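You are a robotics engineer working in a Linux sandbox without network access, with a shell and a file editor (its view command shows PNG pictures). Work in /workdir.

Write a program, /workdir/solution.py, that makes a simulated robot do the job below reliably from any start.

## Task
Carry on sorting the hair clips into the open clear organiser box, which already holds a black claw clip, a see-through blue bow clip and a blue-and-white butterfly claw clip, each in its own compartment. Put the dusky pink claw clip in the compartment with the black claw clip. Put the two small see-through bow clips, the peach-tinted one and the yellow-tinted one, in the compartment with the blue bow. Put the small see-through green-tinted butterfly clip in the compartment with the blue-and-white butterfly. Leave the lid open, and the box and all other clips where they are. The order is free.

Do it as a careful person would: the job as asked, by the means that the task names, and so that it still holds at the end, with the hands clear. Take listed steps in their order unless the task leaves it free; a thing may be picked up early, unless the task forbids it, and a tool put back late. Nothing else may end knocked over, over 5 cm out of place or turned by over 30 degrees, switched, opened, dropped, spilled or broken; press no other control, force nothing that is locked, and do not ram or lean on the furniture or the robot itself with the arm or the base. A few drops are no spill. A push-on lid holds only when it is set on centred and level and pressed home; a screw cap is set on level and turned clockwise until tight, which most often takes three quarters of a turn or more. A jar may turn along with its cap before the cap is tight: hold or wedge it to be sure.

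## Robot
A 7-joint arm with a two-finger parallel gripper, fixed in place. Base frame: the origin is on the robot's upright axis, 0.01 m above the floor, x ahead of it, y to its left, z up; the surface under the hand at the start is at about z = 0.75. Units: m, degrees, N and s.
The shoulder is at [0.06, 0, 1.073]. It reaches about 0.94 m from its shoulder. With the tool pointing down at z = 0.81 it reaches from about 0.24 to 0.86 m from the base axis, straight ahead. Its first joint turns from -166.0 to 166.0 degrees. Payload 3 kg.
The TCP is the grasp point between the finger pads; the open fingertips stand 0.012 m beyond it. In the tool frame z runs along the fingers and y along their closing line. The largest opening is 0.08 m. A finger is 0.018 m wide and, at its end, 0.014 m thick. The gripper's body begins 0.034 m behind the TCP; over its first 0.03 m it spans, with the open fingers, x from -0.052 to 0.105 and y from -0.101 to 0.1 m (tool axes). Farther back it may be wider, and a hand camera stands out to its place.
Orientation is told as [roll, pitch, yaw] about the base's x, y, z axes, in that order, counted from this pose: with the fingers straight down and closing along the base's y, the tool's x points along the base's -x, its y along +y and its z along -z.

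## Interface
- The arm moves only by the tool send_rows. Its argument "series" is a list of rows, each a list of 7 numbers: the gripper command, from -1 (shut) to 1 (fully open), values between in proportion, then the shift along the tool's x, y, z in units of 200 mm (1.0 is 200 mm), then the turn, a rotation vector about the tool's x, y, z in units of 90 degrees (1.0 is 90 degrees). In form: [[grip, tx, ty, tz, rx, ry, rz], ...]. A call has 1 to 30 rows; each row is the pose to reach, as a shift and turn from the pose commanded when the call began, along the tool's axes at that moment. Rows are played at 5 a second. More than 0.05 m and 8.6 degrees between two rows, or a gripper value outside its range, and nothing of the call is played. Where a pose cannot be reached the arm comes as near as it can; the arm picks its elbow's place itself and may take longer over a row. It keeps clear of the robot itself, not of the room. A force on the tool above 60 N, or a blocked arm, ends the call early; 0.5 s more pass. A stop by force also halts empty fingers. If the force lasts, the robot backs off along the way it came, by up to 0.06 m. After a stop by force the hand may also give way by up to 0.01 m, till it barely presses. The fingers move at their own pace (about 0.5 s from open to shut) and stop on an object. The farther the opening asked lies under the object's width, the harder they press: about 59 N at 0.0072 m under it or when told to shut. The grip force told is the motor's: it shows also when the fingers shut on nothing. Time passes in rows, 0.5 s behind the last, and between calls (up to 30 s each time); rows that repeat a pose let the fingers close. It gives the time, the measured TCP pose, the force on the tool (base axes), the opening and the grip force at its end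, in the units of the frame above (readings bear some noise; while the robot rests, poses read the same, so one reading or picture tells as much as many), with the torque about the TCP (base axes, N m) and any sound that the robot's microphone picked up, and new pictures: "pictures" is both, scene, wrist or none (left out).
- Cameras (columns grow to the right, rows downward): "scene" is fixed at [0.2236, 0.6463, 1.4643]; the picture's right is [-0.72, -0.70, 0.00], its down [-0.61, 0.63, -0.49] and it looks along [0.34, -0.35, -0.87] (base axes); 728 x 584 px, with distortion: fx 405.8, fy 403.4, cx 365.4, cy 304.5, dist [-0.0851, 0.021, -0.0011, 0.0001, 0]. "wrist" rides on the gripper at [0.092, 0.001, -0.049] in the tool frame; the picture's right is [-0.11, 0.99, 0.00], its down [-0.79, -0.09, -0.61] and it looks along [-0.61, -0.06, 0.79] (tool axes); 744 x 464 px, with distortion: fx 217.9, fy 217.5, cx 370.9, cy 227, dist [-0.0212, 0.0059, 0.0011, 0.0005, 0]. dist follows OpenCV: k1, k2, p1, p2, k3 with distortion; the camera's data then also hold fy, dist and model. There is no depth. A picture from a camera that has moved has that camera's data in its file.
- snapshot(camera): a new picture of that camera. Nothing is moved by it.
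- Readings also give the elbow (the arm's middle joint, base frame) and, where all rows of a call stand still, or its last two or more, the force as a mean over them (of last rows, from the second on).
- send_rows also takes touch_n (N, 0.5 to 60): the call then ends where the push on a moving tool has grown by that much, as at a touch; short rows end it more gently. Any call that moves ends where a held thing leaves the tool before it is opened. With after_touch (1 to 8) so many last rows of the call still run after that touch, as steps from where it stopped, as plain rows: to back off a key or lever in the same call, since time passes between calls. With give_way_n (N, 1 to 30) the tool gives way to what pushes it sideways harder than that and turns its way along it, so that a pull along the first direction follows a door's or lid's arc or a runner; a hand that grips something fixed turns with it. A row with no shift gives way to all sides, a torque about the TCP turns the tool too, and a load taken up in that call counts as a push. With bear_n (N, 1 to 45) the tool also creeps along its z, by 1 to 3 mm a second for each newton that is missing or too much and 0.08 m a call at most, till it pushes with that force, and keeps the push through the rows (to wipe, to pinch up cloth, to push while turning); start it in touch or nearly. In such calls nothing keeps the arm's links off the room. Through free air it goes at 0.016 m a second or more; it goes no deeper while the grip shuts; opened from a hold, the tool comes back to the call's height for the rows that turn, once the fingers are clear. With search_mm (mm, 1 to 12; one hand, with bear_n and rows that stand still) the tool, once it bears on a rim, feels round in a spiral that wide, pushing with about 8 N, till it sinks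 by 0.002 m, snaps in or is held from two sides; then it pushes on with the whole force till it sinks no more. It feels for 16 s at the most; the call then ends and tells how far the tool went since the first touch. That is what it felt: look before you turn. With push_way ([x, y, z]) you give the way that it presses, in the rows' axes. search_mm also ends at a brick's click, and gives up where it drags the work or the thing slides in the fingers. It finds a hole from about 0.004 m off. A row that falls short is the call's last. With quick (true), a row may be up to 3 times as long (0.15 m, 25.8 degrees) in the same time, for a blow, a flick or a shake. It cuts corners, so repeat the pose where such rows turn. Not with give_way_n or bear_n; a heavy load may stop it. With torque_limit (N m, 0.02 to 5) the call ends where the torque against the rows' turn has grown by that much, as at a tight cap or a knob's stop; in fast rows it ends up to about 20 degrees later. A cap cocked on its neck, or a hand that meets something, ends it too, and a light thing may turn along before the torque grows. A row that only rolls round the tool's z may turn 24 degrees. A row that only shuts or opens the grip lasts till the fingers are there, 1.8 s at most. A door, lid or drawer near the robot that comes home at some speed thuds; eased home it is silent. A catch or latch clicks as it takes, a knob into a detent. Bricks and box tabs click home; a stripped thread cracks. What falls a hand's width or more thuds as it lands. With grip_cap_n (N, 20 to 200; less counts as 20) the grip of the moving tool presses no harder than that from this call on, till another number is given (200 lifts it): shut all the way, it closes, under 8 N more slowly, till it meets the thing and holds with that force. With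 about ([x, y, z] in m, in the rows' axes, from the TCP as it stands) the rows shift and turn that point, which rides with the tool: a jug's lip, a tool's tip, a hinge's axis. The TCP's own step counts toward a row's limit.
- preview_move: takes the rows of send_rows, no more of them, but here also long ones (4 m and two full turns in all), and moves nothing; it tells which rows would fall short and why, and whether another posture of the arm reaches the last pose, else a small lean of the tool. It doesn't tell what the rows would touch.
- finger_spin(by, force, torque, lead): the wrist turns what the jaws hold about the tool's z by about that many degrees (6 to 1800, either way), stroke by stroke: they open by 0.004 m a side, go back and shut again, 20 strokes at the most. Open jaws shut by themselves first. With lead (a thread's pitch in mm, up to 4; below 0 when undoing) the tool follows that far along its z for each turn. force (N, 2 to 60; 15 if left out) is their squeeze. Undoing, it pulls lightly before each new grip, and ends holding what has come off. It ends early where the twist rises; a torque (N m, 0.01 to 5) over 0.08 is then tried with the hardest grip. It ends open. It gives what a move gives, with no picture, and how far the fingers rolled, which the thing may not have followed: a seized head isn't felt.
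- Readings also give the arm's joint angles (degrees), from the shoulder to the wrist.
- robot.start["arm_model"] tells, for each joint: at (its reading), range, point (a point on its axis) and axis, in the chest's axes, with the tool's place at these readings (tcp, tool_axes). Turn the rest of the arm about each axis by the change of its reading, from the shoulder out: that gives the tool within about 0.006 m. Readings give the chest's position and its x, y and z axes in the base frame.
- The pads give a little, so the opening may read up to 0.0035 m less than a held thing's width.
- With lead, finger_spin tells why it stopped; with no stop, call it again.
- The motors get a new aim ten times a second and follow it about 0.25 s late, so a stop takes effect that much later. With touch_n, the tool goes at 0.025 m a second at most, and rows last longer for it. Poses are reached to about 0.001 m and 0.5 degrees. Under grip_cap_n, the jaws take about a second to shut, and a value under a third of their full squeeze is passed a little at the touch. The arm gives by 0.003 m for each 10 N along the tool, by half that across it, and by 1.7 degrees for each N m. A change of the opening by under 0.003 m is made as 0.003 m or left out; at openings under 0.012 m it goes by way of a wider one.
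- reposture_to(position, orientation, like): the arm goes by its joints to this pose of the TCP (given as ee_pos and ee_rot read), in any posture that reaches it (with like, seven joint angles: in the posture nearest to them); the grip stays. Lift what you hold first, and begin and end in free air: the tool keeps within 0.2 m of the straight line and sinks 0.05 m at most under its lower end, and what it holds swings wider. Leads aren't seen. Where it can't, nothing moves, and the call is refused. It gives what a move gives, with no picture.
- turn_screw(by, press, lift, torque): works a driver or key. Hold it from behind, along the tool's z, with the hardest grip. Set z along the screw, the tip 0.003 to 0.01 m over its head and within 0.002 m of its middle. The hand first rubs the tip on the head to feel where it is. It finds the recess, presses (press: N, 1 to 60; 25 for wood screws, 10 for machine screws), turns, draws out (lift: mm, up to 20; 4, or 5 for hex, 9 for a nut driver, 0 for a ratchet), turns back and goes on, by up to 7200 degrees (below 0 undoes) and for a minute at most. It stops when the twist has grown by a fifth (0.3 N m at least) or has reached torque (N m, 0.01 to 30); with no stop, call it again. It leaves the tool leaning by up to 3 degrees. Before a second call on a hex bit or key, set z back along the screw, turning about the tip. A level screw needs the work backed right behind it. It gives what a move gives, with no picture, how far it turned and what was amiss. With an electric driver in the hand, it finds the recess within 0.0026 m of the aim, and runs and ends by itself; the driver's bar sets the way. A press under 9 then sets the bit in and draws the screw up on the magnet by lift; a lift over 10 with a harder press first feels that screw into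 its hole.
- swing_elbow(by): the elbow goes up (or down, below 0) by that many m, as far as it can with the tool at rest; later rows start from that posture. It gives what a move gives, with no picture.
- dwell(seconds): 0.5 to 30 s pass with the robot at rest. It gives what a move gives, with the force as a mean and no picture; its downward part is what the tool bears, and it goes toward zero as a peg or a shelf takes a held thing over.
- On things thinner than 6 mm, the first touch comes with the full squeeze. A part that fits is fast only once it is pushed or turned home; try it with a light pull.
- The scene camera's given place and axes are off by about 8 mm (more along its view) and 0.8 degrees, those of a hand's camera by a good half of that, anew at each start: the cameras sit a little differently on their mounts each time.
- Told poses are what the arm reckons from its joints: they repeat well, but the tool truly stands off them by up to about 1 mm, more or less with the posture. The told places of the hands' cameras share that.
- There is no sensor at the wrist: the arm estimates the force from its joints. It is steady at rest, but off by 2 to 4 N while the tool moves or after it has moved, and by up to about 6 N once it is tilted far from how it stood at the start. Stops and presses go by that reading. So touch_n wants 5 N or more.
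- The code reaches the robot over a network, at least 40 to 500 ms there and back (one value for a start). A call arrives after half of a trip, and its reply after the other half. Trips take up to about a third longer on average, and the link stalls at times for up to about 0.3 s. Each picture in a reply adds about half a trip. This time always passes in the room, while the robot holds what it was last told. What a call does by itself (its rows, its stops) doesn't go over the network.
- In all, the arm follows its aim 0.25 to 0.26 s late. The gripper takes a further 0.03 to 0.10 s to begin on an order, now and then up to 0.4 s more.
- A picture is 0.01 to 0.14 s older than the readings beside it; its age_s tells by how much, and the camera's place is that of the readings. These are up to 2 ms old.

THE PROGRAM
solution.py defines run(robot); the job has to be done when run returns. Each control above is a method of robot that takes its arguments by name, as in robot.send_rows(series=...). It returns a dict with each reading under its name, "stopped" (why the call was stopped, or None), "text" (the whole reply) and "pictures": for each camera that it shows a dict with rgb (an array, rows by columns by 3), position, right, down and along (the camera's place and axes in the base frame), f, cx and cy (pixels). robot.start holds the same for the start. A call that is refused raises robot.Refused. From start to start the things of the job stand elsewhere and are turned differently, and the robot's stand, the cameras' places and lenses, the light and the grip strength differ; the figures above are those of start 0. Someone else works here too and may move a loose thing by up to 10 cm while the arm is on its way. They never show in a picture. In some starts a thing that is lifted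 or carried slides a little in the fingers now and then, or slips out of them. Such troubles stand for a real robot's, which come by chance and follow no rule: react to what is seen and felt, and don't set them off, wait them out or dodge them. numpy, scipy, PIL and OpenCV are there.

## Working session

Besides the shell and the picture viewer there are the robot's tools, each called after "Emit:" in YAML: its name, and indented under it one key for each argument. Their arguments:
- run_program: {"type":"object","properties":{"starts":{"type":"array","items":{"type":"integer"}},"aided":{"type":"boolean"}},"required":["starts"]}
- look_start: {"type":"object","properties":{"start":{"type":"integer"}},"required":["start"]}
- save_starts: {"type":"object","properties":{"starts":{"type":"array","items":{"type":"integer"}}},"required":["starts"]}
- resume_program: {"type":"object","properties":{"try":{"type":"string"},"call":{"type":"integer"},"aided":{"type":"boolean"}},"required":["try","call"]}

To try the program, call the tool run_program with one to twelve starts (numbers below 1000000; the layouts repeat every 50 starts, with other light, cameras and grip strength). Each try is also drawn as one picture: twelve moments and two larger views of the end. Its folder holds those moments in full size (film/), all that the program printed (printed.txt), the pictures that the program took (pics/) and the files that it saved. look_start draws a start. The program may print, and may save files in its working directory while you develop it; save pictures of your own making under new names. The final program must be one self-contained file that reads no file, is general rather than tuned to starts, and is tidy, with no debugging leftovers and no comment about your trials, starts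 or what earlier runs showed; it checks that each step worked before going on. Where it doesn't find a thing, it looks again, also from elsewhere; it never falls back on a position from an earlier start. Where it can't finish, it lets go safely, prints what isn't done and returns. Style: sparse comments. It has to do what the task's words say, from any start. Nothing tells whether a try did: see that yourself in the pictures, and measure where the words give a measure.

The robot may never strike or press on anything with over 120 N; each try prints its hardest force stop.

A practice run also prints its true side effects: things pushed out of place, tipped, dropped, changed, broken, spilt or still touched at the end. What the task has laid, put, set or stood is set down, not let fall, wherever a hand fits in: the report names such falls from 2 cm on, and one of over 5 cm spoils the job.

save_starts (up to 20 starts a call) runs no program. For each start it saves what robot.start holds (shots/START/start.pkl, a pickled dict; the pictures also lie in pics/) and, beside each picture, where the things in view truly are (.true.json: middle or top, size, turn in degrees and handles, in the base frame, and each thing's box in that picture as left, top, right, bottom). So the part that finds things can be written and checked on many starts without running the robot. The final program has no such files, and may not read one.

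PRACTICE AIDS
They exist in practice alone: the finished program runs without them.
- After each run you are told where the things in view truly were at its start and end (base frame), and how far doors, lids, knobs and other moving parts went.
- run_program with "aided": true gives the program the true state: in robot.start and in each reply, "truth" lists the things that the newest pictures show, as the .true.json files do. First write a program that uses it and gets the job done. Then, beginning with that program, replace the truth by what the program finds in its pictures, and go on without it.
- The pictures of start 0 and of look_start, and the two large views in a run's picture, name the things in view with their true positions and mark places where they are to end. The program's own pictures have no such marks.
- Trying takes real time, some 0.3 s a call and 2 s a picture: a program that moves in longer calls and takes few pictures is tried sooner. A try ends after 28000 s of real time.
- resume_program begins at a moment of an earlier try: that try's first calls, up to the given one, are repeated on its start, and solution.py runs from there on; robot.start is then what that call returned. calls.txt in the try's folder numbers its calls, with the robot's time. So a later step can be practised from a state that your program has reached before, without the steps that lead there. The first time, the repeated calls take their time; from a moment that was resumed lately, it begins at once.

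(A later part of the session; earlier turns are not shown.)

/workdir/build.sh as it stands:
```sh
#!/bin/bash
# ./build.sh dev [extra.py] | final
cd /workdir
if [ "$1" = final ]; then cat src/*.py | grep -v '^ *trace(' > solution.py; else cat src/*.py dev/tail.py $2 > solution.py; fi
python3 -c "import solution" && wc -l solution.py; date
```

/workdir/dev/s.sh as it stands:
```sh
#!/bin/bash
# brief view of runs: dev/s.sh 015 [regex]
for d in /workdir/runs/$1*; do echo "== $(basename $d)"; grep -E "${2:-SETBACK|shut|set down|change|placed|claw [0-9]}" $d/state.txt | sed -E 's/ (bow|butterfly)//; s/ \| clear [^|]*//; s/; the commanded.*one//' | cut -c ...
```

```bash
cd /workdir && dev/s.sh 038 "SETBACK|shut|set down| change |placed|grasp|down"; cat runs/038_start253/printed.txt; grep -A14 -m1 "119\.\|118\." runs/037_start253/moves.txt | sed -E 's/\] \[[-0-9., ]+\] /] /' | cut -c1-170 | head -0; awk '$1>118 && $1<131' runs/037_start253/moves.txt | sed -E 's/\] \[[-0-9., ]+\] /] /' | cut -c1-170
```

```text
== 038_start253
 261 p25 grasp ((110 (175 24 -2) 0.03765 False 0))
 278 p27 down yellow [0.0001 0.0001 0.0003]
 281 p27 shut yellow 0.0238 0.02365 | inhand [-1.  1.  9.] y-1 t0
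 290 p28 set down [-0.1064 0.1367 0.0019] 0.0238 None
 303 p30 grasp ((0 (83 -0 0) 0.0449 True 0))
 314 p30 down yellow [0.0001 0.0001 0.0005]
 317 p30 shut yellow 0.0313 0.0309 | inhand [ 1. -0.  6.] y1 t0
 343 p34 placed yellow| blue  -19 19 15 y-8 t27 | yello -5 -6 15 y86 t84
 343 p35 change 0.8536
119.1 6 [0.6288, 0.2502, 0.7675] 0.0205 [0.1, 1.4, 0.6] None None
120.7 4 [0.6283, 0.2507, 0.8054] 0.0205 [-0.9, 0.3, -1.3] None None
123.4 10 [0.6333, 0.0918, 0.8069] 0.0205 [-2.0, 1.5, 0.4] None None
124.4 2 [0.6329, 0.0923, 0.8308] 0.0205 [-0.9, -0.4, -0.6] None None
125.9 4 [0.7304, 0.0888, 0.8309] 0.0175 [-0.1, -0.5, 0.7] None None
127.3 1 [0.7301, 0.0884, 0.831] 0.0 [-1.0, -0.1, 1.0] stopped in row 1: the held thing left the tool; the commanded pose is now the measured one None
130.3 3 [0.7301, 0.0884, 0.831] 0.03 [-1.0, 0.2, 1.0] None None
```

```bash
cd /workdir; ./build.sh final; grep -n "trace\|truth\|pickle\|open(" solution.py; awk 'length>120' solution.py | wc -l; python3 -m pyflakes solution.py 2>&1 | head; cat src/b_view.py
```

```text
1247 solution.py
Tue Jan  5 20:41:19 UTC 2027
391:def trace_edges(view, edges, span):
481:            traces = [trace_edges(view, Box(x[:3], x[3]).point(edges), span) for view in views]
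486:                                       for view, (shown, pixels, normal) in zip(views, traces)])
0
python3.13: No module named pyflakes

# ---------------------------------------------------------------- pictures

PAD_CORNER = np.array([0.0085, 0.0092, 0.0099])
PAD_EDGES = np.array([[[0.0085, 0.0015, 0.0099], [0.0085, 0.0082, 0.0099]],
                      [[0.0085, 0.0092, 0.0089], [0.0088, 0.0094, -0.004]],
                      [[-0.0088, 0.0075, -0.005], [-0.0088, 0.002, -0.005]]])


def finger_parts(width):
    """Corner points of convex pieces of both fingers, in the tool frame."""
    parts = []
    for side in (-1, 1):
        pad = corners((-0.009, 0.009), (0.0, 0.015), (-0.007, TIP))
        shank = np.vstack([corners((-0.009, 0.009), (0.006, 0.015), [-0.004]),
                           corners((-0.0105, 0.0105), (0.011, 0.0265), (-0.021, -0.036))])
        parts += [(part + [0, width / 2, 0]) * [1, side, 1] for part in (pad, shank)]
    return parts


def camera_pose(picture):
    axes = np.array([picture["right"], picture["down"], picture["along"]], float).T
    return np.array(picture["position"], float), Rotation.from_matrix(axes).as_matrix()


class View:
    """A wrist picture. `mount` is the shared correction of the camera's told place and axes."""

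    def __init__(self, picture, tcp, axes, width, mount):
        self.rgb = np.asarray(picture["rgb"])
        self.told_place, self.told_axes = camera_pose(picture)
        self.focal = np.array([picture["f"], picture.get("fy", picture["f"])], float)
        self.middle = np.array([picture["cx"], picture["cy"]], float)
        self.dist = np.array(picture.get("dist", np.zeros(5)), float)
        self.tcp, self.tool_axes, self.width, self.mount = tcp, axes, width, mount
        self.clear = self.clear_of_hand()

    def pose(self):
        return (self.told_place + self.told_axes @ self.mount[:3],
                self.told_axes @ Rotation.from_rotvec(self.mount[3:]).as_matrix())

    def project(self, points):
        place, axes = self.pose()
        local = (np.asarray(points) - place) @ axes
        depth = np.maximum(local[..., 2], 1e-4)
        x, y = local[..., 0] / depth, local[..., 1] / depth
        r2 = np.minimum(x * x + y * y, 6.0)
        k1, k2, p1, p2, k3 = self.dist
        gain = 1 + r2 * (k1 + r2 * (k2 + r2 * k3))
        near = r2 < 6.0
        u = x * gain + near * (2 * p1 * x * y + p2 * (r2 + 2 * x * x))
        v = y * gain + near * (2 * p2 * x * y + p1 * (r2 + 2 * y * y))
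        return np.stack([u, v], -1) * self.focal + self.middle

    def clear_of_hand(self):
        mask = np.ones(self.rgb.shape[:2], np.uint8)
        body = corners((-0.02, 0.02), (-0.102, 0.102), (-0.034, -0.06))
        for part in finger_parts(self.width) + [body]:
            pixels = self.project(self.tcp + part @ self.tool_axes.T)
            cv2.fillConvexPoly(mask, cv2.convexHull(np.clip(pixels, -9999, 9999).astype(np.int32)), 0)
        margin = int(self.focal[0] * (0.025 if self.mount.any() else 0.09))
        return cv2.erode(mask, np.ones((2 * margin + 1,) * 2, np.uint8))

    def sample(self, points, image=None):
        """Values of the picture at a 2-D array of points, and where they are really seen."""
        pixels = np.clip(self.project(points), -9, 9999).astype(np.float32)
        image = self.rgb.astype(np.float32) if image is None else image
        values = cv2.remap(image, pixels, None, cv2.INTER_LINEAR, borderMode=cv2.BORDER_REPLICATE)
        return values, cv2.remap(self.clear, pixels, None, cv2.INTER_NEAREST) > 0


class Sheet:
    """A level square grid of points; its columns run along `yaw`."""

    def __init__(self, centre, half, step, yaw=0.0):
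        self.centre, self.step = np.array(centre, float), step
        self.half = int(round(half / step))
        self.axes = np.array([heading(yaw), heading(yaw + 90)])
        self.size = 2 * self.half + 1

    def point(self, cell):
        return self.centre + (np.asarray(cell, float) - self.half) * self.step @ self.axes

    def cell(self, point):
        return (np.asarray(point) - self.centre) @ self.axes.T / self.step + self.half

    def points(self):
        return self.point(np.stack(np.meshgrid(np.arange(self.size), np.arange(self.size)), -1))


def pad_corners(views):
    """The outer tip corner of each dark finger pad: its place in the first view, and its pixel."""
    view = views[0]
    same = [v.rgb.mean(-1) for v in views if abs(v.width - view.width) < 0.0003]
    grey = blur(np.log(np.percentile(same, 60, axis=0) + 8).astype(np.float32), 0.7)
    rises = np.gradient(grey)[::-1]
    along = np.linspace(0, 1, 10)[:, None, None]
    edges = (PAD_EDGES[:, 0] + along * (PAD_EDGES[:, 1] - PAD_EDGES[:, 0]))
    places, pixels = [], []
    for side in (-1, 1):
        outline, corner = (view.tcp + ((part + [0, view.width / 2, 0]) * [1, side, 1]) @ view.tool_axes.T
                           for part in (edges, PAD_CORNER))
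        line = view.project(outline)
        outward = np.gradient(line, axis=0)[..., ::-1] * [side, -side]
        outward /= np.linalg.norm(outward, axis=-1, keepdims=True)
        shift = np.zeros(2)
        for span, step in ((0.12 * view.focal[0], 1.0), (1.0, 0.1)):
            shifts = shift + corners(*[np.arange(-span, span, step)] * 2)
            spots = np.moveaxis(line + shifts[:, None, None], -1, 0)[::-1]
            rise = sum(ndimage.map_coordinates(rises[k], spots, order=1 if step == 1 else 3) * outward[..., k]
                       for k in (0, 1))
            shift = shifts[np.tanh(rise / 0.25).sum((1, 2)).argmax()]
        places.append(corner)
        pixels.append(view.project(corner) + shift)
    return np.array(places), np.array(pixels)
```

Emit:
run_program:
  starts: [30,31,32,33,34,35,36,37,38,39]

```text
start 30: the program ran to its end; ended at 399 s after 242 calls; force stops 0; side effects: green butterfly hair clip was let fall 3 cm into its place; picture: runs/039_start30/film.png
truly, at the start (base frame, m): pink claw hair clip middle [0.673, 0.419, 0.762], turned -32.0 degrees; organiser box first compartment top [0.726, 0.307, 0.758], turned -88.0 degrees; peach bow hair clip middle [0.551, 0.308, 0.762], turned 50.0 degrees; organiser box third compartment top [0.729, 0.232, 0.758], turned -88.0 degrees; green butterfly hair clip middle [0.633, 0.595, 0.762], turned -110.0 degrees; organiser box fifth compartment top [0.731, 0.157, 0.758], turned -88.0 degrees; yellow bow hair clip middle [0.558, 0.483, 0.762], turned -151.0 degrees; white plush rabbit middle [0.564, 0.021, 0.772]; silver bow hair clip middle [0.514, 0.141, 0.762], turned -68.0 degrees; cream spotted bow hair clip middle [0.517, 0.185, 0.764], turned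 -1.0 degrees; pink flat hair clip jaw middle [0.591, 0.124, 0.767], turned to -0.0 degrees (shut 0.0, open 26.0); pink flat hair clip middle [0.584, 0.124, 0.762], turned 176.0 degrees; blue flat hair clip jaw middle [0.591, 0.115, 0.761], turned to -0.0 degrees (shut 0.0, open 26.0); pink plush hair clip jaw middle [0.656, 0.034, 0.789], turned to -0.0 degrees (shut 0.0, open 24.0); blue flat hair clip middle [0.583, 0.113, 0.757], turned -162.0 degrees; pink plush hair clip middle [0.66, 0.035, 0.785], turned 1.0 degrees
truly, at the end (base frame, m): pink claw hair clip middle [0.714, 0.304, 0.776], turned -174.0 degrees; organiser box first compartment top [0.727, 0.304, 0.758], turned -88.0 degrees; peach bow hair clip middle [0.722, 0.229, 0.773], turned 123.0 degrees; organiser box third compartment top [0.729, 0.229, 0.758], turned -88.0 degrees; organiser box fifth compartment top [0.732, 0.154, 0.758], turned -88.0 degrees; yellow bow hair clip middle [0.719, 0.231, 0.765], turned -167.0 degrees; black claw hair clip jaw middle [0.753, 0.304, 0.773], turned to -0.0 degrees (shut 0.0, open 52.0); pink claw hair clip jaw middle [0.715, 0.3, 0.763], turned to -0.0 degrees (shut 0.0, open 52.0); black claw hair clip middle [0.75, 0.304, 0.764], turned -90.0 degrees; blue bow hair clip middle [0.747, 0.23, 0.771], turned -94.0 degrees; clear organiser box middle [0.727, 0.21, 0.783], turned -88.0 degrees; yellow box handle middle [0.809, 0.213, 0.786], turned to 0.4 degrees (shut 0.0, open 90.0); organiser box lid middle [0.834, 0.213, 0.787], turned to 194.0 degrees (shut 0.0, open 194.0); frosted flat hair clip jaw middle [0.636, 0.226, 0.761], turned to -0.0 degrees (shut 0.0, open 26.0); blue butterfly claw hair clip jaw middle [0.747, 0.154, 0.782], turned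 to -0.0 degrees (shut 0.0, open 52.0); frosted flat hair clip middle [0.636, 0.218, 0.757], turned -87.0 degrees
truly, parts that move: pink flat hair clip jaw turns from 0 (shut) to 26 (open) degrees: -0 at the start, -0 to -0 on the way, -0 at the end; blue flat hair clip jaw turns from 0 (shut) to 26 (open) degrees: -0 at the start, -0 to -0 on the way, -0 at the end; pink plush hair clip jaw turns from 0 (shut) to 24 (open) degrees: -0 at the start, -0 to -0 on the way, -0 at the end; blue butterfly claw hair clip jaw turns from 0 (shut) to 52 (open) degrees: -0 at the start, -0 to -0 on the way, -0 at the end; frosted flat hair clip jaw turns from 0 (shut) to 26 (open) degrees: -0 at the start, -0 to -0 on the way, -0 at the end; yellow box handle turns from 0 (shut) to 90 (open) degrees: 0.3 at the start, 0.3 to 0.4 on the way, 0.4 at the end; organiser box lid turns from 0 (shut) to 194 (open) degrees: 194 at the start, 194 to 194 on the way, 194 at the end; black claw hair clip jaw turns from 0 (shut) to 52 (open) degrees: -0 at the start, -0 to -0 on the way, -0 at the end
Trying again: the clip has slipped out
Trying again: the clip does not show in its compartment

start 31: the program ran to its end; ended at 458 s after 264 calls; force stops 0; side effects: clip blue tipped; clip lilac tipped; picture: runs/039_start31/film.png
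truly, at the start (base frame, m): pink claw hair clip middle [0.704, 0.356, 0.767], turned -31.0 degrees; organiser box first compartment top [0.799, 0.25, 0.764], turned -102.0 degrees; peach bow hair clip middle [0.547, 0.307, 0.767], turned -123.0 degrees; organiser box third compartment top [0.783, 0.177, 0.764], turned -102.0 degrees; green butterfly hair clip middle [0.611, 0.488, 0.767], turned 11.0 degrees; organiser box fifth compartment top [0.767, 0.104, 0.764], turned -102.0 degrees; yellow bow hair clip middle [0.618, 0.248, 0.767], turned 68.0 degrees; silver bow hair clip middle [0.527, 0.084, 0.768], turned 16.0 degrees; pink bear hair clip middle [0.598, 0.131, 0.768], turned -87.0 degrees; cream spotted bow hair clip middle [0.571, 0.102, 0.77], turned 0.0 degrees; silver bow hair clip jaw middle [0.524, 0.083, 0.761], turned to -0.0 degrees (shut 0.0, open 24.0); cream spotted bow hair clip jaw middle [0.568, 0.103, 0.764], turned to -0.0 degrees (shut 0.0, open 24.0); black flat hair clip jaw middle [0.639, 0.157, 0.777], turned to -0.0 degrees (shut 0.0, open 26.0); black flat hair clip middle [0.645, 0.152, 0.772], turned -36.0 degrees; blue star hair clip middle [0.633, 0.139, 0.767], turned -98.0 degrees; clear shell hair clip middle [0.644, 0.43, 0.767], turned -144.0 degrees
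truly, at the end (base frame, m): pink claw hair clip middle [0.791, 0.249, 0.77], turned -15.0 degrees; organiser box first compartment top [0.799, 0.249, 0.764], turned -102.0 degrees; peach bow hair clip middle [0.764, 0.184, 0.77], turned 176.0 degrees; organiser box third compartment top [0.783, 0.176, 0.764], turned -102.0 degrees; green butterfly hair clip middle [0.742, 0.106, 0.771], turned 26.0 degrees; organiser box fifth compartment top [0.768, 0.102, 0.764], turned -102.0 degrees; yellow bow hair clip middle [0.79, 0.173, 0.771], turned -176.0 degrees; pink claw hair clip jaw middle [0.791, 0.252, 0.783], turned to -0.0 degrees (shut 0.0, open 52.0); black claw hair clip jaw middle [0.827, 0.244, 0.778], turned to -0.0 degrees (shut 0.0, open 52.0); black claw hair clip middle [0.825, 0.244, 0.769], turned -101.0 degrees; yellow bow hair clip jaw middle [0.792, 0.172, 0.777], turned to -0.0 degrees (shut 0.0, open 24.0); blue bow hair clip middle [0.81, 0.172, 0.776], turned -127.0 degrees; clear organiser box middle [0.776, 0.158, 0.788], turned -102.0 degrees; blue bow hair clip jaw middle [0.809, 0.175, 0.77], turned to -0.0 degrees (shut 0.0, open 24.0); yellow box handle middle [0.857, 0.141, 0.792], turned to 0.4 degrees (shut 0.0, open 90.0); organiser box lid middle [0.882, 0.136, 0.792], turned to 194.0 degrees (shut 0.0, open 194.0)
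truly, parts that move: silver bow hair clip jaw turns from 0 (shut) to 24 (open) degrees: -0 at the start, -0 to -0 on the way, -0 at the end; cream spotted bow hair clip jaw turns from 0 (shut) to 24 (open) degrees: -0 at the start, -0 to -0 on the way, -0 at the end; black flat hair clip jaw turns from 0 (shut) to 26 (open) degrees: -0 at the start, -0 to -0 on the way, -0 at the end; frosted flat hair clip jaw turns from 0 (shut) to 26 (open) degrees: -0 at the start, -0 to -0 on the way, -0 at the end; long pale pink hair clip jaw turns from 0 (shut) to 24 (open) degrees: -0 at the start, -0 to -0 on the way, -0 at the end; blue butterfly claw hair clip jaw turns from 0 (shut) to 52 (open) degrees: -0 at the start, -0 to -0 on the way, -0 at the end; yellow box handle turns from 0 (shut) to 90 (open) degrees: 0.3 at the start, 0.3 to 0.4 on the way, 0.4 at the end; organiser box lid turns from 0 (shut) to 194 (open) degrees: 194 at the start, 194 to 194 on the way, 194 at the end
Trying again: the clip has slipped out
Trying again: the clip has slipped out
Trying again: the clip has slipped out
Trying again: the clip has slipped out

start 32: the program ran to its end; ended at 256 s after 148 calls; force stops 0; side effects: green butterfly hair clip was let fall 3 cm into its place; picture: runs/039_start32/film.png
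truly, at the start (base frame, m): pink claw hair clip middle [0.615, 0.242, 0.772], turned -27.0 degrees; organiser box first compartment top [0.749, 0.171, 0.769], turned -96.0 degrees; peach bow hair clip middle [0.554, 0.227, 0.772], turned 148.0 degrees; organiser box third compartment top [0.741, 0.096, 0.769], turned -96.0 degrees; green butterfly hair clip middle [0.57, 0.398, 0.772], turned 167.0 degrees; organiser box fifth compartment top [0.732, 0.022, 0.769], turned -96.0 degrees; yellow bow hair clip middle [0.466, 0.243, 0.772], turned -143.0 degrees; cream spotted bow hair clip middle [0.524, -0.005, 0.774], turned 3.0 degrees; silver bow hair clip middle [0.501, -0.055, 0.773], turned -72.0 degrees; pink bear hair clip middle [0.548, 0.028, 0.773], turned -85.0 degrees; cream spotted bow hair clip jaw middle [0.52, -0.004, 0.768], turned to -0.0 degrees (shut 0.0, open 24.0); long pale pink hair clip middle [0.57, 0.01, 0.772], turned 5.0 degrees; lilac flower hair clip middle [0.599, 0.011, 0.778], turned 16.0 degrees; blue star hair clip middle [0.584, 0.037, 0.772], turned -95.0 degrees; black flat hair clip jaw middle [0.593, 0.061, 0.776], turned to -0.0 degrees (shut 0.0, open 26.0); blue star hair clip jaw middle [0.581, 0.038, 0.768], turned to -0.0 degrees (shut 0.0, open 24.0)
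truly, at the end (base frame, m): pink claw hair clip middle [0.741, 0.17, 0.775], turned -6.0 degrees; organiser box first compartment top [0.749, 0.171, 0.769], turned -96.0 degrees; peach bow hair clip middle [0.731, 0.101, 0.775], turned -173.0 degrees; organiser box third compartment top [0.741, 0.096, 0.769], turned -96.0 degrees; green butterfly hair clip middle [0.714, 0.028, 0.773], turned -4.0 degrees; organiser box fifth compartment top [0.732, 0.022, 0.769], turned -96.0 degrees; yellow bow hair clip middle [0.727, 0.085, 0.782], turned 175.0 degrees; pink claw hair clip jaw middle [0.741, 0.173, 0.788], turned to -0.0 degrees (shut 0.0, open 52.0); black claw hair clip jaw middle [0.777, 0.168, 0.783], turned to -0.0 degrees (shut 0.0, open 52.0); black claw hair clip middle [0.774, 0.168, 0.774], turned -99.0 degrees; blue bow hair clip middle [0.759, 0.096, 0.781], turned -105.0 degrees; yellow bow hair clip jaw middle [0.727, 0.091, 0.782], turned to -0.0 degrees (shut 0.0, open 24.0); clear organiser box middle [0.735, 0.078, 0.793], turned -96.0 degrees; yellow box handle middle [0.818, 0.069, 0.797], turned to 0.4 degrees (shut 0.0, open 90.0); organiser box lid middle [0.842, 0.066, 0.797], turned to 194.0 degrees (shut 0.0, open 194.0); blue butterfly claw hair clip jaw middle [0.747, 0.019, 0.792], turned to -0.0 degrees (shut 0.0, open 52.0)
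truly, parts that move: cream spotted bow hair clip jaw turns from 0 (shut) to 24 (open) degrees: -0 at the start, -0 to -0 on the way, -0 at the end; black flat hair clip jaw turns from 0 (shut) to 26 (open) degrees: -0 at the start, -0 to -0 on the way, -0 at the end; blue star hair clip jaw turns from 0 (shut) to 24 (open) degrees: -0 at the start, -0 to -0 on the way, -0 at the end; pink claw hair clip jaw turns from 0 (shut) to 52 (open) degrees: -0 at the start, -0 to -0 on the way, -0 at the end; black claw hair clip jaw turns from 0 (shut) to 52 (open) degrees: -0 at the start, -0 to -0 on the way, -0 at the end; frosted flat hair clip jaw turns from 0 (shut) to 26 (open) degrees: -0 at the start, -0 to -0 on the way, -0 at the end; blue butterfly claw hair clip jaw turns from 0 (shut) to 52 (open) degrees: -0 at the start, -0 to -0 on the way, -0 at the end; yellow box handle turns from 0 (shut) to 90 (open) degrees: 0.3 at the start, 0.3 to 0.4 on the way, 0.4 at the end

start 33: the program ran to its end; ended at 360 s after 186 calls; force stops 0; side effects: green butterfly hair clip was let fall 2 cm into its place; picture: runs/039_start33/film.png
truly, at the start (base frame, m): pink claw hair clip middle [0.669, 0.323, 0.77], turned -22.0 degrees; organiser box first compartment top [0.735, 0.207, 0.767], turned -84.0 degrees; peach bow hair clip middle [0.62, 0.468, 0.77], turned -19.0 degrees; organiser box third compartment top [0.743, 0.133, 0.767], turned -84.0 degrees; green butterfly hair clip middle [0.606, 0.311, 0.77], turned -174.0 degrees; organiser box fifth compartment top [0.751, 0.058, 0.767], turned -84.0 degrees; yellow bow hair clip middle [0.516, 0.481, 0.77], turned 133.0 degrees
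truly, at the end (base frame, m): pink claw hair clip middle [0.727, 0.205, 0.773], turned 6.0 degrees; organiser box first compartment top [0.734, 0.207, 0.767], turned -84.0 degrees; peach bow hair clip middle [0.733, 0.132, 0.773], turned 4.0 degrees; organiser box third compartment top [0.743, 0.133, 0.767], turned -84.0 degrees; green butterfly hair clip middle [0.737, 0.052, 0.78], turned 171.0 degrees; organiser box fifth compartment top [0.751, 0.058, 0.767], turned -84.0 degrees; yellow bow hair clip middle [0.732, 0.12, 0.782], turned -174.0 degrees; pink claw hair clip jaw middle [0.727, 0.208, 0.786], turned to -0.0 degrees (shut 0.0, open 52.0); black claw hair clip jaw middle [0.762, 0.21, 0.781], turned to -0.0 degrees (shut 0.0, open 52.0); black claw hair clip middle [0.76, 0.21, 0.772], turned -86.0 degrees; blue bow hair clip middle [0.761, 0.136, 0.779], turned -87.0 degrees; yellow bow hair clip jaw middle [0.732, 0.126, 0.779], turned to -0.0 degrees (shut 0.0, open 24.0); clear organiser box middle [0.741, 0.114, 0.791], turned -84.0 degrees; yellow box handle middle [0.824, 0.123, 0.795], turned to 0.5 degrees (shut 0.0, open 90.0); frosted flat hair clip jaw middle [0.643, 0.146, 0.769], turned to -0.0 degrees (shut 0.0, open 26.0); organiser box lid middle [0.848, 0.126, 0.795], turned to 194.0 degrees (shut 0.0, open 194.0)
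truly, parts that move: black flat hair clip jaw turns from 0 (shut) to 26 (open) degrees: -0 at the start, -0 to -0 on the way, -0 at the end; frosted flat hair clip jaw turns from 0 (shut) to 26 (open) degrees: -0 at the start, -0 to -0 on the way, -0 at the end; black claw hair clip jaw turns from 0 (shut) to 52 (open) degrees: -0 at the start, -0 to -0 on the way, -0 at the end; blue star hair clip jaw turns from 0 (shut) to 24 (open) degrees: -0 at the start, -0 to -0 on the way, -0 at the end; blue butterfly claw hair clip jaw turns from 0 (shut) to 52 (open) degrees: -0 at the start, -0 to -0 on the way, -0 at the end; yellow box handle turns from 0 (shut) to 90 (open) degrees: 0.3 at the start, 0.3 to 0.5 on the way, 0.5 at the end; organiser box lid turns from 0 (shut) to 194 (open) degrees: 194 at the start, 194 to 194 on the way, 194 at the end; organiser box latch turns from 0 (shut) to 100 (open) degrees: 70 at the start, 70 to 70 on the way, 70 at the end

start 34: the program ran to its end; ended at 327 s after 183 calls; force stops 0; side effects: green butterfly hair clip was let fall 3 cm into its place; picture: runs/039_start34/film.png
truly, at the start (base frame, m): pink claw hair clip middle [0.665, 0.345, 0.771], turned -18.0 degrees; organiser box first compartment top [0.779, 0.234, 0.768], turned -97.0 degrees; peach bow hair clip middle [0.779, 0.526, 0.771], turned 41.0 degrees; organiser box third compartment top [0.77, 0.159, 0.768], turned -97.0 degrees; green butterfly hair clip middle [0.511, 0.466, 0.771], turned -161.0 degrees; organiser box fifth compartment top [0.76, 0.085, 0.768], turned -97.0 degrees; yellow bow hair clip middle [0.533, 0.375, 0.771], turned -112.0 degrees; silver bow hair clip middle [0.515, 0.048, 0.772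], turned -61.0 degrees; cream spotted bow hair clip middle [0.535, 0.118, 0.774], turned -2.0 degrees; pink bear hair clip middle [0.562, 0.149, 0.773], turned -90.0 degrees; pink flat hair clip jaw middle [0.591, 0.069, 0.777], turned to -0.0 degrees (shut 0.0, open 26.0); pink flat hair clip middle [0.584, 0.068, 0.771], turned -173.0 degrees; long pale pink hair clip middle [0.582, 0.129, 0.771], turned 0.0 degrees; blue flat hair clip middle [0.585, 0.057, 0.766], turned -151.0 degrees; lilac flower hair clip middle [0.611, 0.127, 0.778], turned 11.0 degrees; white plush rabbit middle [0.582, -0.046, 0.781]
truly, at the end (base frame, m): pink claw hair clip middle [0.769, 0.232, 0.774], turned -12.0 degrees; peach bow hair clip middle [0.759, 0.159, 0.775], turned 22.0 degrees; organiser box third compartment top [0.77, 0.159, 0.768], turned -97.0 degrees; green butterfly hair clip middle [0.743, 0.089, 0.773], turned 0.0 degrees; organiser box fifth compartment top [0.76, 0.085, 0.768], turned -97.0 degrees; yellow bow hair clip middle [0.764, 0.156, 0.786], turned 166.0 degrees; pink claw hair clip jaw middle [0.769, 0.235, 0.788], turned to -0.0 degrees (shut 0.0, open 52.0); black claw hair clip jaw middle [0.806, 0.23, 0.782], turned to -0.0 degrees (shut 0.0, open 52.0); black claw hair clip middle [0.804, 0.23, 0.773], turned -97.0 degrees; blue bow hair clip middle [0.788, 0.158, 0.78], turned -105.0 degrees; clear organiser box middle [0.764, 0.141, 0.792], turned -97.0 degrees; yellow box handle middle [0.846, 0.131, 0.796], turned to 0.3 degrees (shut 0.0, open 90.0); organiser box lid middle [0.871, 0.128, 0.796], turned to 194.0 degrees (shut 0.0, open 194.0); blue butterfly claw hair clip jaw middle [0.775, 0.082, 0.791], turned to -0.0 degrees (shut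 0.0, open 52.0); frosted flat hair clip jaw middle [0.65, 0.188, 0.77], turned to -0.0 degrees (shut 0.0, open 26.0); frosted flat hair clip middle [0.648, 0.181, 0.766], turned -106.0 degrees
truly, parts that move: pink flat hair clip jaw turns from 0 (shut) to 26 (open) degrees: -0 at the start, -0 to -0 on the way, -0 at the end; black flat hair clip jaw turns from 0 (shut) to 26 (open) degrees: -0 at the start, -0 to -0 on the way, -0 at the end; frosted flat hair clip jaw turns from 0 (shut) to 26 (open) degrees: -0 at the start, -0 to -0 on the way, -0 at the end; blue star hair clip jaw turns from 0 (shut) to 24 (open) degrees: -0 at the start, -0 to -0 on the way, -0 at the end; blue butterfly claw hair clip jaw turns from 0 (shut) to 52 (open) degrees: -0 at the start, -0 to -0 on the way, -0 at the end; yellow box handle turns from 0 (shut) to 90 (open) degrees: 0.3 at the start, 0.3 to 0.3 on the way, 0.3 at the end; organiser box lid turns from 0 (shut) to 194 (open) degrees: 194 at the start, 194 to 194 on the way, 194 at the end; black claw hair clip jaw turns from 0 (shut) to 52 (open) degrees: -0 at the start, -0 to -0 on the way, -0 at the end
Trying again: the clip does not sit right in the fingers
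Trying again: the clip does not sit right in the fingers

start 35: the program ran to its end; ended at 430 s after 194 calls; force stops 0; side effects: green butterfly hair clip was let fall 3 cm into its place; picture: runs/039_start35/film.png
truly, at the start (base frame, m): pink claw hair clip middle [0.682, 0.298, 0.774], turned -24.0 degrees; organiser box first compartment top [0.779, 0.178, 0.771], turned -105.0 degrees; peach bow hair clip middle [0.658, 0.421, 0.774], turned 151.0 degrees; organiser box third compartment top [0.76, 0.106, 0.771], turned -105.0 degrees; green butterfly hair clip middle [0.56, 0.186, 0.774], turned -175.0 degrees; organiser box fifth compartment top [0.741, 0.033, 0.771], turned -105.0 degrees; yellow bow hair clip middle [0.745, 0.304, 0.774], turned -22.0 degrees; silver bow hair clip middle [0.506, -0.017, 0.775], turned 14.0 degrees; cream spotted bow hair clip middle [0.539, 0.059, 0.777], turned -6.0 degrees; pink flat hair clip jaw middle [0.603, -0.012, 0.779], turned to -0.0 degrees (shut 0.0, open 26.0); pink flat hair clip middle [0.596, -0.014, 0.774], turned -159.0 degrees; white plush rabbit middle [0.574, -0.107, 0.784]; pink bear hair clip middle [0.568, 0.088, 0.776], turned -94.0 degrees; long pale pink hair clip middle [0.586, 0.067, 0.774], turned -4.0 degrees; blue flat hair clip jaw middle [0.606, -0.019, 0.773], turned to -0.0 degrees (shut 0.0, open 26.0); lilac flower hair clip middle [0.615, 0.063, 0.781], turned 7.0 degrees
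truly, at the end (base frame, m): pink claw hair clip middle [0.771, 0.18, 0.777], turned -18.0 degrees; organiser box first compartment top [0.779, 0.179, 0.771], turned -105.0 degrees; peach bow hair clip middle [0.753, 0.11, 0.777], turned -165.0 degrees; organiser box third compartment top [0.76, 0.106, 0.771], turned -105.0 degrees; green butterfly hair clip middle [0.726, 0.036, 0.784], turned 161.0 degrees; organiser box fifth compartment top [0.74, 0.034, 0.771], turned -105.0 degrees; yellow bow hair clip middle [0.753, 0.109, 0.787], turned -69.0 degrees; pink claw hair clip jaw middle [0.771, 0.182, 0.791], turned to -0.0 degrees (shut 0.0, open 52.0); black claw hair clip jaw middle [0.807, 0.171, 0.785], turned to -0.0 degrees (shut 0.0, open 52.0); black claw hair clip middle [0.805, 0.172, 0.776], turned -104.0 degrees; blue bow hair clip middle [0.778, 0.103, 0.783], turned -110.0 degrees; yellow bow hair clip jaw middle [0.751, 0.108, 0.781], turned to -0.0 degrees (shut 0.0, open 24.0); clear organiser box middle [0.752, 0.089, 0.795], turned -105.0 degrees; yellow box handle middle [0.832, 0.067, 0.799], turned to 0.3 degrees (shut 0.0, open 90.0); organiser box lid middle [0.856, 0.061, 0.799], turned to 194.0 degrees (shut 0.0, open 194.0); blue butterfly claw hair clip jaw middle [0.755, 0.029, 0.794], turned to -0.0 degrees (shut 0.0, open 52.0)
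truly, parts that move: pink flat hair clip jaw turns from 0 (shut) to 26 (open) degrees: -0 at the start, -0 to -0 on the way, -0 at the end; blue flat hair clip jaw turns from 0 (shut) to 26 (open) degrees: -0 at the start, -0 to -0 on the way, -0 at the end; black flat hair clip jaw turns from 0 (shut) to 26 (open) degrees: -0 at the start, -0 to -0 on the way, -0 at the end; frosted flat hair clip jaw turns from 0 (shut) to 26 (open) degrees: -0 at the start, -0 to -0 on the way, -0 at the end; pink claw hair clip jaw turns from 0 (shut) to 52 (open) degrees: -0 at the start, -0 to -0 on the way, -0 at the end; blue star hair clip jaw turns from 0 (shut) to 24 (open) degrees: -0 at the start, -0 to -0 on the way, -0 at the end; lilac flower hair clip jaw turns from 0 (shut) to 24 (open) degrees: -0 at the start, -0 to -0 on the way, -0 at the end; blue butterfly claw hair clip jaw turns from 0 (shut) to 52 (open) degrees: -0 at the start, -0 to -0 on the way, -0 at the end
Trying again: the fingers shut on nothing

start 36: the program ran to its end; ended at 911 s after 430 calls; force stops 0; side effects: clip green was dropped, not set down; green butterfly hair clip was let fall 10 cm into its place; picture: runs/039_start36/film.png
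truly, at the start (base frame, m): pink claw hair clip middle [0.685, 0.33, 0.763], turned -19.0 degrees; organiser box first compartment top [0.743, 0.244, 0.759], turned -74.0 degrees; peach bow hair clip middle [0.539, 0.306, 0.763], turned -76.0 degrees; organiser box third compartment top [0.764, 0.172, 0.759], turned -74.0 degrees; green butterfly hair clip middle [0.552, 0.404, 0.763], turned -76.0 degrees; organiser box fifth compartment top [0.784, 0.099, 0.759], turned -74.0 degrees; yellow bow hair clip middle [0.757, 0.368, 0.763], turned 88.0 degrees; white plush rabbit middle [0.592, -0.07, 0.773]; pink plush hair clip jaw middle [0.683, -0.06, 0.79], turned to -0.0 degrees (shut 0.0, open 24.0); pink plush hair clip middle [0.687, -0.059, 0.786], turned -1.0 degrees; pink plush middle [0.691, -0.049, 0.77]; pink flat hair clip jaw middle [0.609, 0.014, 0.768], turned to -0.0 degrees (shut 0.0, open 26.0); blue flat hair clip jaw middle [0.608, 0.006, 0.762], turned to -0.0 degrees (shut 0.0, open 26.0); blue flat hair clip middle [0.6, 0.004, 0.758], turned -165.0 degrees; pink flat hair clip middle [0.602, 0.015, 0.763], turned 173.0 degrees; cotton bud tub lid middle [0.651, -0.446, 0.842], turned -154.0 degrees
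truly, at the end (base frame, m): pink claw hair clip middle [0.736, 0.243, 0.771], turned 18.0 degrees; organiser box first compartment top [0.744, 0.246, 0.759], turned -74.0 degrees; peach bow hair clip middle [0.765, 0.176, 0.771], turned 0.0 degrees; organiser box third compartment top [0.764, 0.174, 0.759], turned -74.0 degrees; green butterfly hair clip middle [0.725, 0.165, 0.772], turned 107.0 degrees; organiser box fifth compartment top [0.784, 0.102, 0.759], turned -74.0 degrees; yellow bow hair clip middle [0.745, 0.164, 0.768], turned 0.0 degrees; pink plush hair clip jaw middle [0.683, -0.06, 0.79], turned to -0.0 degrees (shut 0.0, open 24.0); white plush rabbit middle [0.592, -0.07, 0.773]; pink plush hair clip middle [0.687, -0.059, 0.786], turned -1.0 degrees; pink plush middle [0.691, -0.049, 0.77]; pink flat hair clip jaw middle [0.609, 0.014, 0.768], turned to -0.0 degrees (shut 0.0, open 26.0); blue flat hair clip jaw middle [0.608, 0.006, 0.762], turned to -0.0 degrees (shut 0.0, open 26.0); pink flat hair clip middle [0.602, 0.015, 0.763], turned 173.0 degrees; blue flat hair clip middle [0.6, 0.004, 0.758], turned -165.0 degrees; silver bow hair clip middle [0.522, 0.04, 0.763], turned -34.0 degrees
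truly, parts that move: pink plush hair clip jaw turns from 0 (shut) to 24 (open) degrees: -0 at the start, -0 to -0 on the way, -0 at the end; pink flat hair clip jaw turns from 0 (shut) to 26 (open) degrees: -0 at the start, -0 to -0 on the way, -0 at the end; blue flat hair clip jaw turns from 0 (shut) to 26 (open) degrees: -0 at the start, -0 to -0 on the way, -0 at the end; black flat hair clip jaw turns from 0 (shut) to 26 (open) degrees: -0 at the start, -0 to -0 on the way, -0 at the end; frosted flat hair clip jaw turns from 0 (shut) to 26 (open) degrees: -0 at the start, -0 to -0 on the way, -0 at the end; blue star hair clip jaw turns from 0 (shut) to 24 (open) degrees: -0 at the start, -0 to -0 on the way, -0 at the end; blue butterfly claw hair clip jaw turns from 0 (shut) to 52 (open) degrees: -0 at the start, -0 to -0 on the way, -0 at the end; yellow box handle turns from 0 (shut) to 90 (open) degrees: 0.3 at the start, 0.3 to 0.4 on the way, 0.4 at the end
Trying again: the clip does not show in its compartment
Not done: the green butterfly clip was not seen to end in its compartment.

start 37: the program ran to its end; ended at 318 s after 183 calls; force stops 0; side effects: green butterfly hair clip was let fall 3 cm into its place; picture: runs/039_start37/film.png
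truly, at the start (base frame, m): pink claw hair clip middle [0.621, 0.494, 0.767], turned -7.0 degrees; organiser box first compartment top [0.662, 0.383, 0.764], turned -64.0 degrees; peach bow hair clip middle [0.66, 0.534, 0.767], turned -62.0 degrees; organiser box third compartment top [0.695, 0.316, 0.764], turned -64.0 degrees; green butterfly hair clip middle [0.575, 0.434, 0.767], turned -86.0 degrees; organiser box fifth compartment top [0.728, 0.248, 0.764], turned -64.0 degrees; yellow bow hair clip middle [0.514, 0.683, 0.767], turned -82.0 degrees; white plush rabbit middle [0.575, 0.07, 0.777]; silver bow hair clip middle [0.486, 0.156, 0.768], turned -54.0 degrees; pink flat hair clip jaw middle [0.584, 0.167, 0.772], turned to -0.0 degrees (shut 0.0, open 26.0); blue flat hair clip jaw middle [0.579, 0.161, 0.766], turned to -0.0 degrees (shut 0.0, open 26.0); blue flat hair clip middle [0.571, 0.164, 0.762], turned 160.0 degrees; pink flat hair clip middle [0.579, 0.172, 0.767], turned 138.0 degrees; cream spotted bow hair clip middle [0.507, 0.226, 0.769], turned 5.0 degrees; pink plush hair clip jaw middle [0.664, 0.095, 0.794], turned to -0.0 degrees (shut 0.0, open 24.0); pink plush hair clip middle [0.668, 0.096, 0.79], turned 8.0 degrees
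truly, at the end (base frame, m): pink claw hair clip middle [0.656, 0.378, 0.77], turned 24.0 degrees; organiser box first compartment top [0.662, 0.383, 0.764], turned -64.0 degrees; peach bow hair clip middle [0.688, 0.311, 0.77], turned 9.0 degrees; organiser box third compartment top [0.695, 0.315, 0.764], turned -64.0 degrees; organiser box fifth compartment top [0.728, 0.248, 0.764], turned -64.0 degrees; yellow bow hair clip middle [0.683, 0.301, 0.777], turned -154.0 degrees; pink claw hair clip jaw middle [0.654, 0.38, 0.783], turned to -0.0 degrees (shut 0.0, open 52.0); black claw hair clip jaw middle [0.687, 0.395, 0.778], turned to -0.0 degrees (shut 0.0, open 52.0); black claw hair clip middle [0.685, 0.394, 0.769], turned -65.0 degrees; blue bow hair clip middle [0.711, 0.325, 0.776], turned -71.0 degrees; clear organiser box middle [0.7, 0.297, 0.788], turned -64.0 degrees; yellow bow hair clip jaw middle [0.686, 0.298, 0.773], turned to -0.0 degrees (shut 0.0, open 24.0); yellow box handle middle [0.775, 0.333, 0.792], turned to 0.4 degrees (shut 0.0, open 90.0); black flat hair clip jaw middle [0.581, 0.304, 0.766], turned to -0.0 degrees (shut 0.0, open 26.0); organiser box lid middle [0.797, 0.344, 0.792], turned to 194.0 degrees (shut 0.0, open 194.0); black flat hair clip middle [0.586, 0.297, 0.762], turned -51.0 degrees
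truly, parts that move: pink flat hair clip jaw turns from 0 (shut) to 26 (open) degrees: -0 at the start, -0 to -0 on the way, -0 at the end; blue flat hair clip jaw turns from 0 (shut) to 26 (open) degrees: -0 at the start, -0 to -0 on the way, -0 at the end; pink plush hair clip jaw turns from 0 (shut) to 24 (open) degrees: -0 at the start, -0 to -0 on the way, -0 at the end; blue butterfly claw hair clip jaw turns from 0 (shut) to 52 (open) degrees: -0 at the start, -0 to -0 on the way, -0 at the end; yellow box handle turns from 0 (shut) to 90 (open) degrees: 0.3 at the start, 0.3 to 0.4 on the way, 0.4 at the end; organiser box lid turns from 0 (shut) to 194 (open) degrees: 194 at the start, 194 to 194 on the way, 194 at the end; frosted flat hair clip jaw turns from 0 (shut) to 26 (open) degrees: -0 at the start, -0 to -0 on the way, -0 at the end; black claw hair clip jaw turns from 0 (shut) to 52 (open) degrees: -0 at the start, -0 to -0 on the way, -0 at the end
Trying again: the clip has slipped out

start 38: the program ran to its end; ended at 345 s after 183 calls; force stops 0; side effects: none; picture: runs/039_start38/film.png
truly, at the start (base frame, m): pink claw hair clip middle [0.662, 0.372, 0.775], turned -24.0 degrees; organiser box first compartment top [0.747, 0.289, 0.772], turned -86.0 degrees; peach bow hair clip middle [0.702, 0.451, 0.776], turned -85.0 degrees; organiser box third compartment top [0.752, 0.214, 0.772], turned -86.0 degrees; green butterfly hair clip middle [0.553, 0.495, 0.776], turned -153.0 degrees; organiser box fifth compartment top [0.758, 0.14, 0.772], turned -86.0 degrees; yellow bow hair clip middle [0.488, 0.231, 0.776], turned -161.0 degrees; pink bear hair clip middle [0.545, 0.161, 0.777], turned -88.0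 degrees; cream spotted bow hair clip middle [0.519, 0.129, 0.778], turned 0.0 degrees; cream spotted bow hair clip jaw middle [0.515, 0.13, 0.771], turned to -0.0 degrees (shut 0.0, open 24.0); black flat hair clip jaw middle [0.592, 0.191, 0.78], turned to -0.0 degrees (shut 0.0, open 26.0); blue star hair clip middle [0.581, 0.168, 0.776], turned -98.0 degrees; long pale pink hair clip middle [0.565, 0.142, 0.775], turned 2.0 degrees; blue star hair clip jaw middle [0.578, 0.169, 0.771], turned to -0.0 degrees (shut 0.0, open 24.0); black flat hair clip middle [0.596, 0.184, 0.777], turned -38.0 degrees; clear shell hair clip middle [0.579, 0.402, 0.776], turned -88.0 degrees
truly, at the end (base frame, m): pink claw hair clip middle [0.74, 0.288, 0.778], turned 4.0 degrees; organiser box first compartment top [0.747, 0.29, 0.772], turned -86.0 degrees; peach bow hair clip middle [0.745, 0.215, 0.779], turned -137.0 degrees; organiser box third compartment top [0.752, 0.215, 0.772], turned -86.0 degrees; green butterfly hair clip middle [0.733, 0.131, 0.778], turned -7.0 degrees; organiser box fifth compartment top [0.758, 0.14, 0.772], turned -86.0 degrees; yellow bow hair clip middle [0.743, 0.201, 0.787], turned -174.0 degrees; pink claw hair clip jaw middle [0.74, 0.291, 0.792], turned to -0.0 degrees (shut 0.0, open 52.0); black claw hair clip jaw middle [0.775, 0.292, 0.786], turned to -0.0 degrees (shut 0.0, open 52.0); black claw hair clip middle [0.773, 0.292, 0.777], turned -87.0 degrees; blue bow hair clip middle [0.771, 0.218, 0.785], turned -94.0 degrees; yellow bow hair clip jaw middle [0.742, 0.207, 0.787], turned to -0.0 degrees (shut 0.0, open 24.0); clear organiser box middle [0.75, 0.196, 0.797], turned -86.0 degrees; yellow box handle middle [0.833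, 0.202, 0.8], turned to 0.3 degrees (shut 0.0, open 90.0); organiser box lid middle [0.858, 0.204, 0.801], turned to 194.0 degrees (shut 0.0, open 194.0); blue butterfly claw hair clip jaw middle [0.773, 0.141, 0.796], turned to -0.0 degrees (shut 0.0, open 52.0)
truly, parts that move: cream spotted bow hair clip jaw turns from 0 (shut) to 24 (open) degrees: -0 at the start, -0 to -0 on the way, -0 at the end; black flat hair clip jaw turns from 0 (shut) to 26 (open) degrees: -0 at the start, -0 to -0 on the way, -0 at the end; blue star hair clip jaw turns from 0 (shut) to 24 (open) degrees: -0 at the start, -0 to -0 on the way, -0 at the end; frosted flat hair clip jaw turns from 0 (shut) to 26 (open) degrees: -0 at the start, -0 to -0 on the way, -0 at the end; pink flat hair clip jaw turns from 0 (shut) to 26 (open) degrees: -0 at the start, -0 to -0 on the way, -0 at the end; blue butterfly claw hair clip jaw turns from 0 (shut) to 52 (open) degrees: -0 at the start, -0 to -0 on the way, -0 at the end; yellow box handle turns from 0 (shut) to 90 (open) degrees: 0.2 at the start, 0.2 to 0.3 on the way, 0.3 at the end; organiser box lid turns from 0 (shut) to 194 (open) degrees: 194 at the start, 194 to 194 on the way, 194 at the end
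Trying again: the fingers shut on nothing

start 39: the program ran to its end; ended at 401 s after 231 calls; force stops 0; side effects: green butterfly hair clip was let fall 4 cm into its place; picture: runs/039_start39/film.png
truly, at the start (base frame, m): pink claw hair clip middle [0.603, 0.39, 0.757], turned -27.0 degrees; organiser box first compartment top [0.731, 0.287, 0.753], turned -85.0 degrees; peach bow hair clip middle [0.462, 0.416, 0.757], turned -25.0 degrees; organiser box third compartment top [0.737, 0.212, 0.753], turned -85.0 degrees; green butterfly hair clip middle [0.599, 0.605, 0.757], turned -151.0 degrees; organiser box fifth compartment top [0.744, 0.138, 0.753], turned -85.0 degrees; yellow bow hair clip middle [0.45, 0.512, 0.757], turned 144.0 degrees; pink bear hair clip middle [0.529, 0.177, 0.758], turned -85.0 degrees; cream spotted bow hair clip middle [0.504, 0.144, 0.759], turned 2.0 degrees; blue star hair clip middle [0.561, 0.186, 0.757], turned -95.0 degrees; black flat hair clip jaw middle [0.581, 0.218, 0.756], turned to -0.0 degrees (shut 0.0, open 26.0); pink claw hair clip jaw middle [0.603, 0.392, 0.77], turned to -0.0 degrees (shut 0.0, open 52.0); long pale pink hair clip middle [0.55, 0.158, 0.757], turned 5.0 degrees; black flat hair clip middle [0.586, 0.212, 0.752], turned -48.0 degrees; lilac flower hair clip middle [0.579, 0.16, 0.763], turned 16.0 degrees; silver bow hair clip middle [0.531, 0.106, 0.757], turned -83.0 degrees
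truly, at the end (base frame, m): pink claw hair clip middle [0.722, 0.282, 0.771], turned 55.0 degrees; organiser box first compartment top [0.73, 0.287, 0.753], turned -87.0 degrees; peach bow hair clip middle [0.725, 0.209, 0.76], turned 6.0 degrees; organiser box third compartment top [0.734, 0.212, 0.753], turned -87.0 degrees; green butterfly hair clip middle [0.705, 0.135, 0.761], turned 82.0 degrees; organiser box fifth compartment top [0.739, 0.137, 0.753], turned -87.0 degrees; yellow bow hair clip middle [0.726, 0.198, 0.766], turned -174.0 degrees; pink claw hair clip jaw middle [0.711, 0.291, 0.771], turned to -0.0 degrees (shut 0.0, open 52.0); black claw hair clip jaw middle [0.752, 0.288, 0.768], turned to -0.0 degrees (shut 0.0, open 52.0); black claw hair clip middle [0.75, 0.288, 0.759], turned -90.0 degrees; blue bow hair clip middle [0.752, 0.214, 0.766], turned -91.0 degrees; yellow bow hair clip jaw middle [0.726, 0.204, 0.765], turned to -0.0 degrees (shut 0.0, open 24.0); clear organiser box middle [0.732, 0.193, 0.778], turned -87.0 degrees; yellow box handle middle [0.815, 0.198, 0.782], turned to 0.3 degrees (shut 0.0, open 90.0); organiser box lid middle [0.839, 0.199, 0.782], turned to 194.0 degrees (shut 0.0, open 194.0); blue butterfly claw hair clip jaw middle [0.754, 0.137, 0.777], turned to -0.0 degrees (shut 0.0, open 52.0)
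truly, parts that move: black flat hair clip jaw turns from 0 (shut) to 26 (open) degrees: -0 at the start, -0 to -0 on the way, -0 at the end; pink claw hair clip jaw turns from 0 (shut) to 52 (open) degrees: -0 at the start, -0 to -0 on the way, -0 at the end; blue butterfly claw hair clip jaw turns from 0 (shut) to 52 (open) degrees: -0 at the start, -0 to -0 on the way, -0 at the end; frosted flat hair clip jaw turns from 0 (shut) to 26 (open) degrees: -0 at the start, -0 to -0 on the way, -0 at the end; pink flat hair clip jaw turns from 0 (shut) to 26 (open) degrees: -0 at the start, -0 to -0 on the way, -0 at the end; blue flat hair clip jaw turns from 0 (shut) to 26 (open) degrees: -0 at the start, -0 to -0 on the way, -0 at the end; yellow box handle turns from 0 (shut) to 90 (open) degrees: 0.2 at the start, 0.2 to 0.3 on the way, 0.3 at the end; organiser box lid turns from 0 (shut) to 194 (open) degrees: 194 at the start, 194 to 194 on the way, 194 at the end
Trying again: the clip has slipped out
```

```bash
cd /workdir; cp solution.py dev/final_v1.py; ls runs/039_start36/pics | head -5; ls runs/039_start36/pics | wc -l; ./build.sh dev
```

```text
000_scene.json
000_scene.png
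000_wrist.json
000_wrist.png
002_wrist.json
350
1310 solution.py
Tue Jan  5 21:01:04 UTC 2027
```

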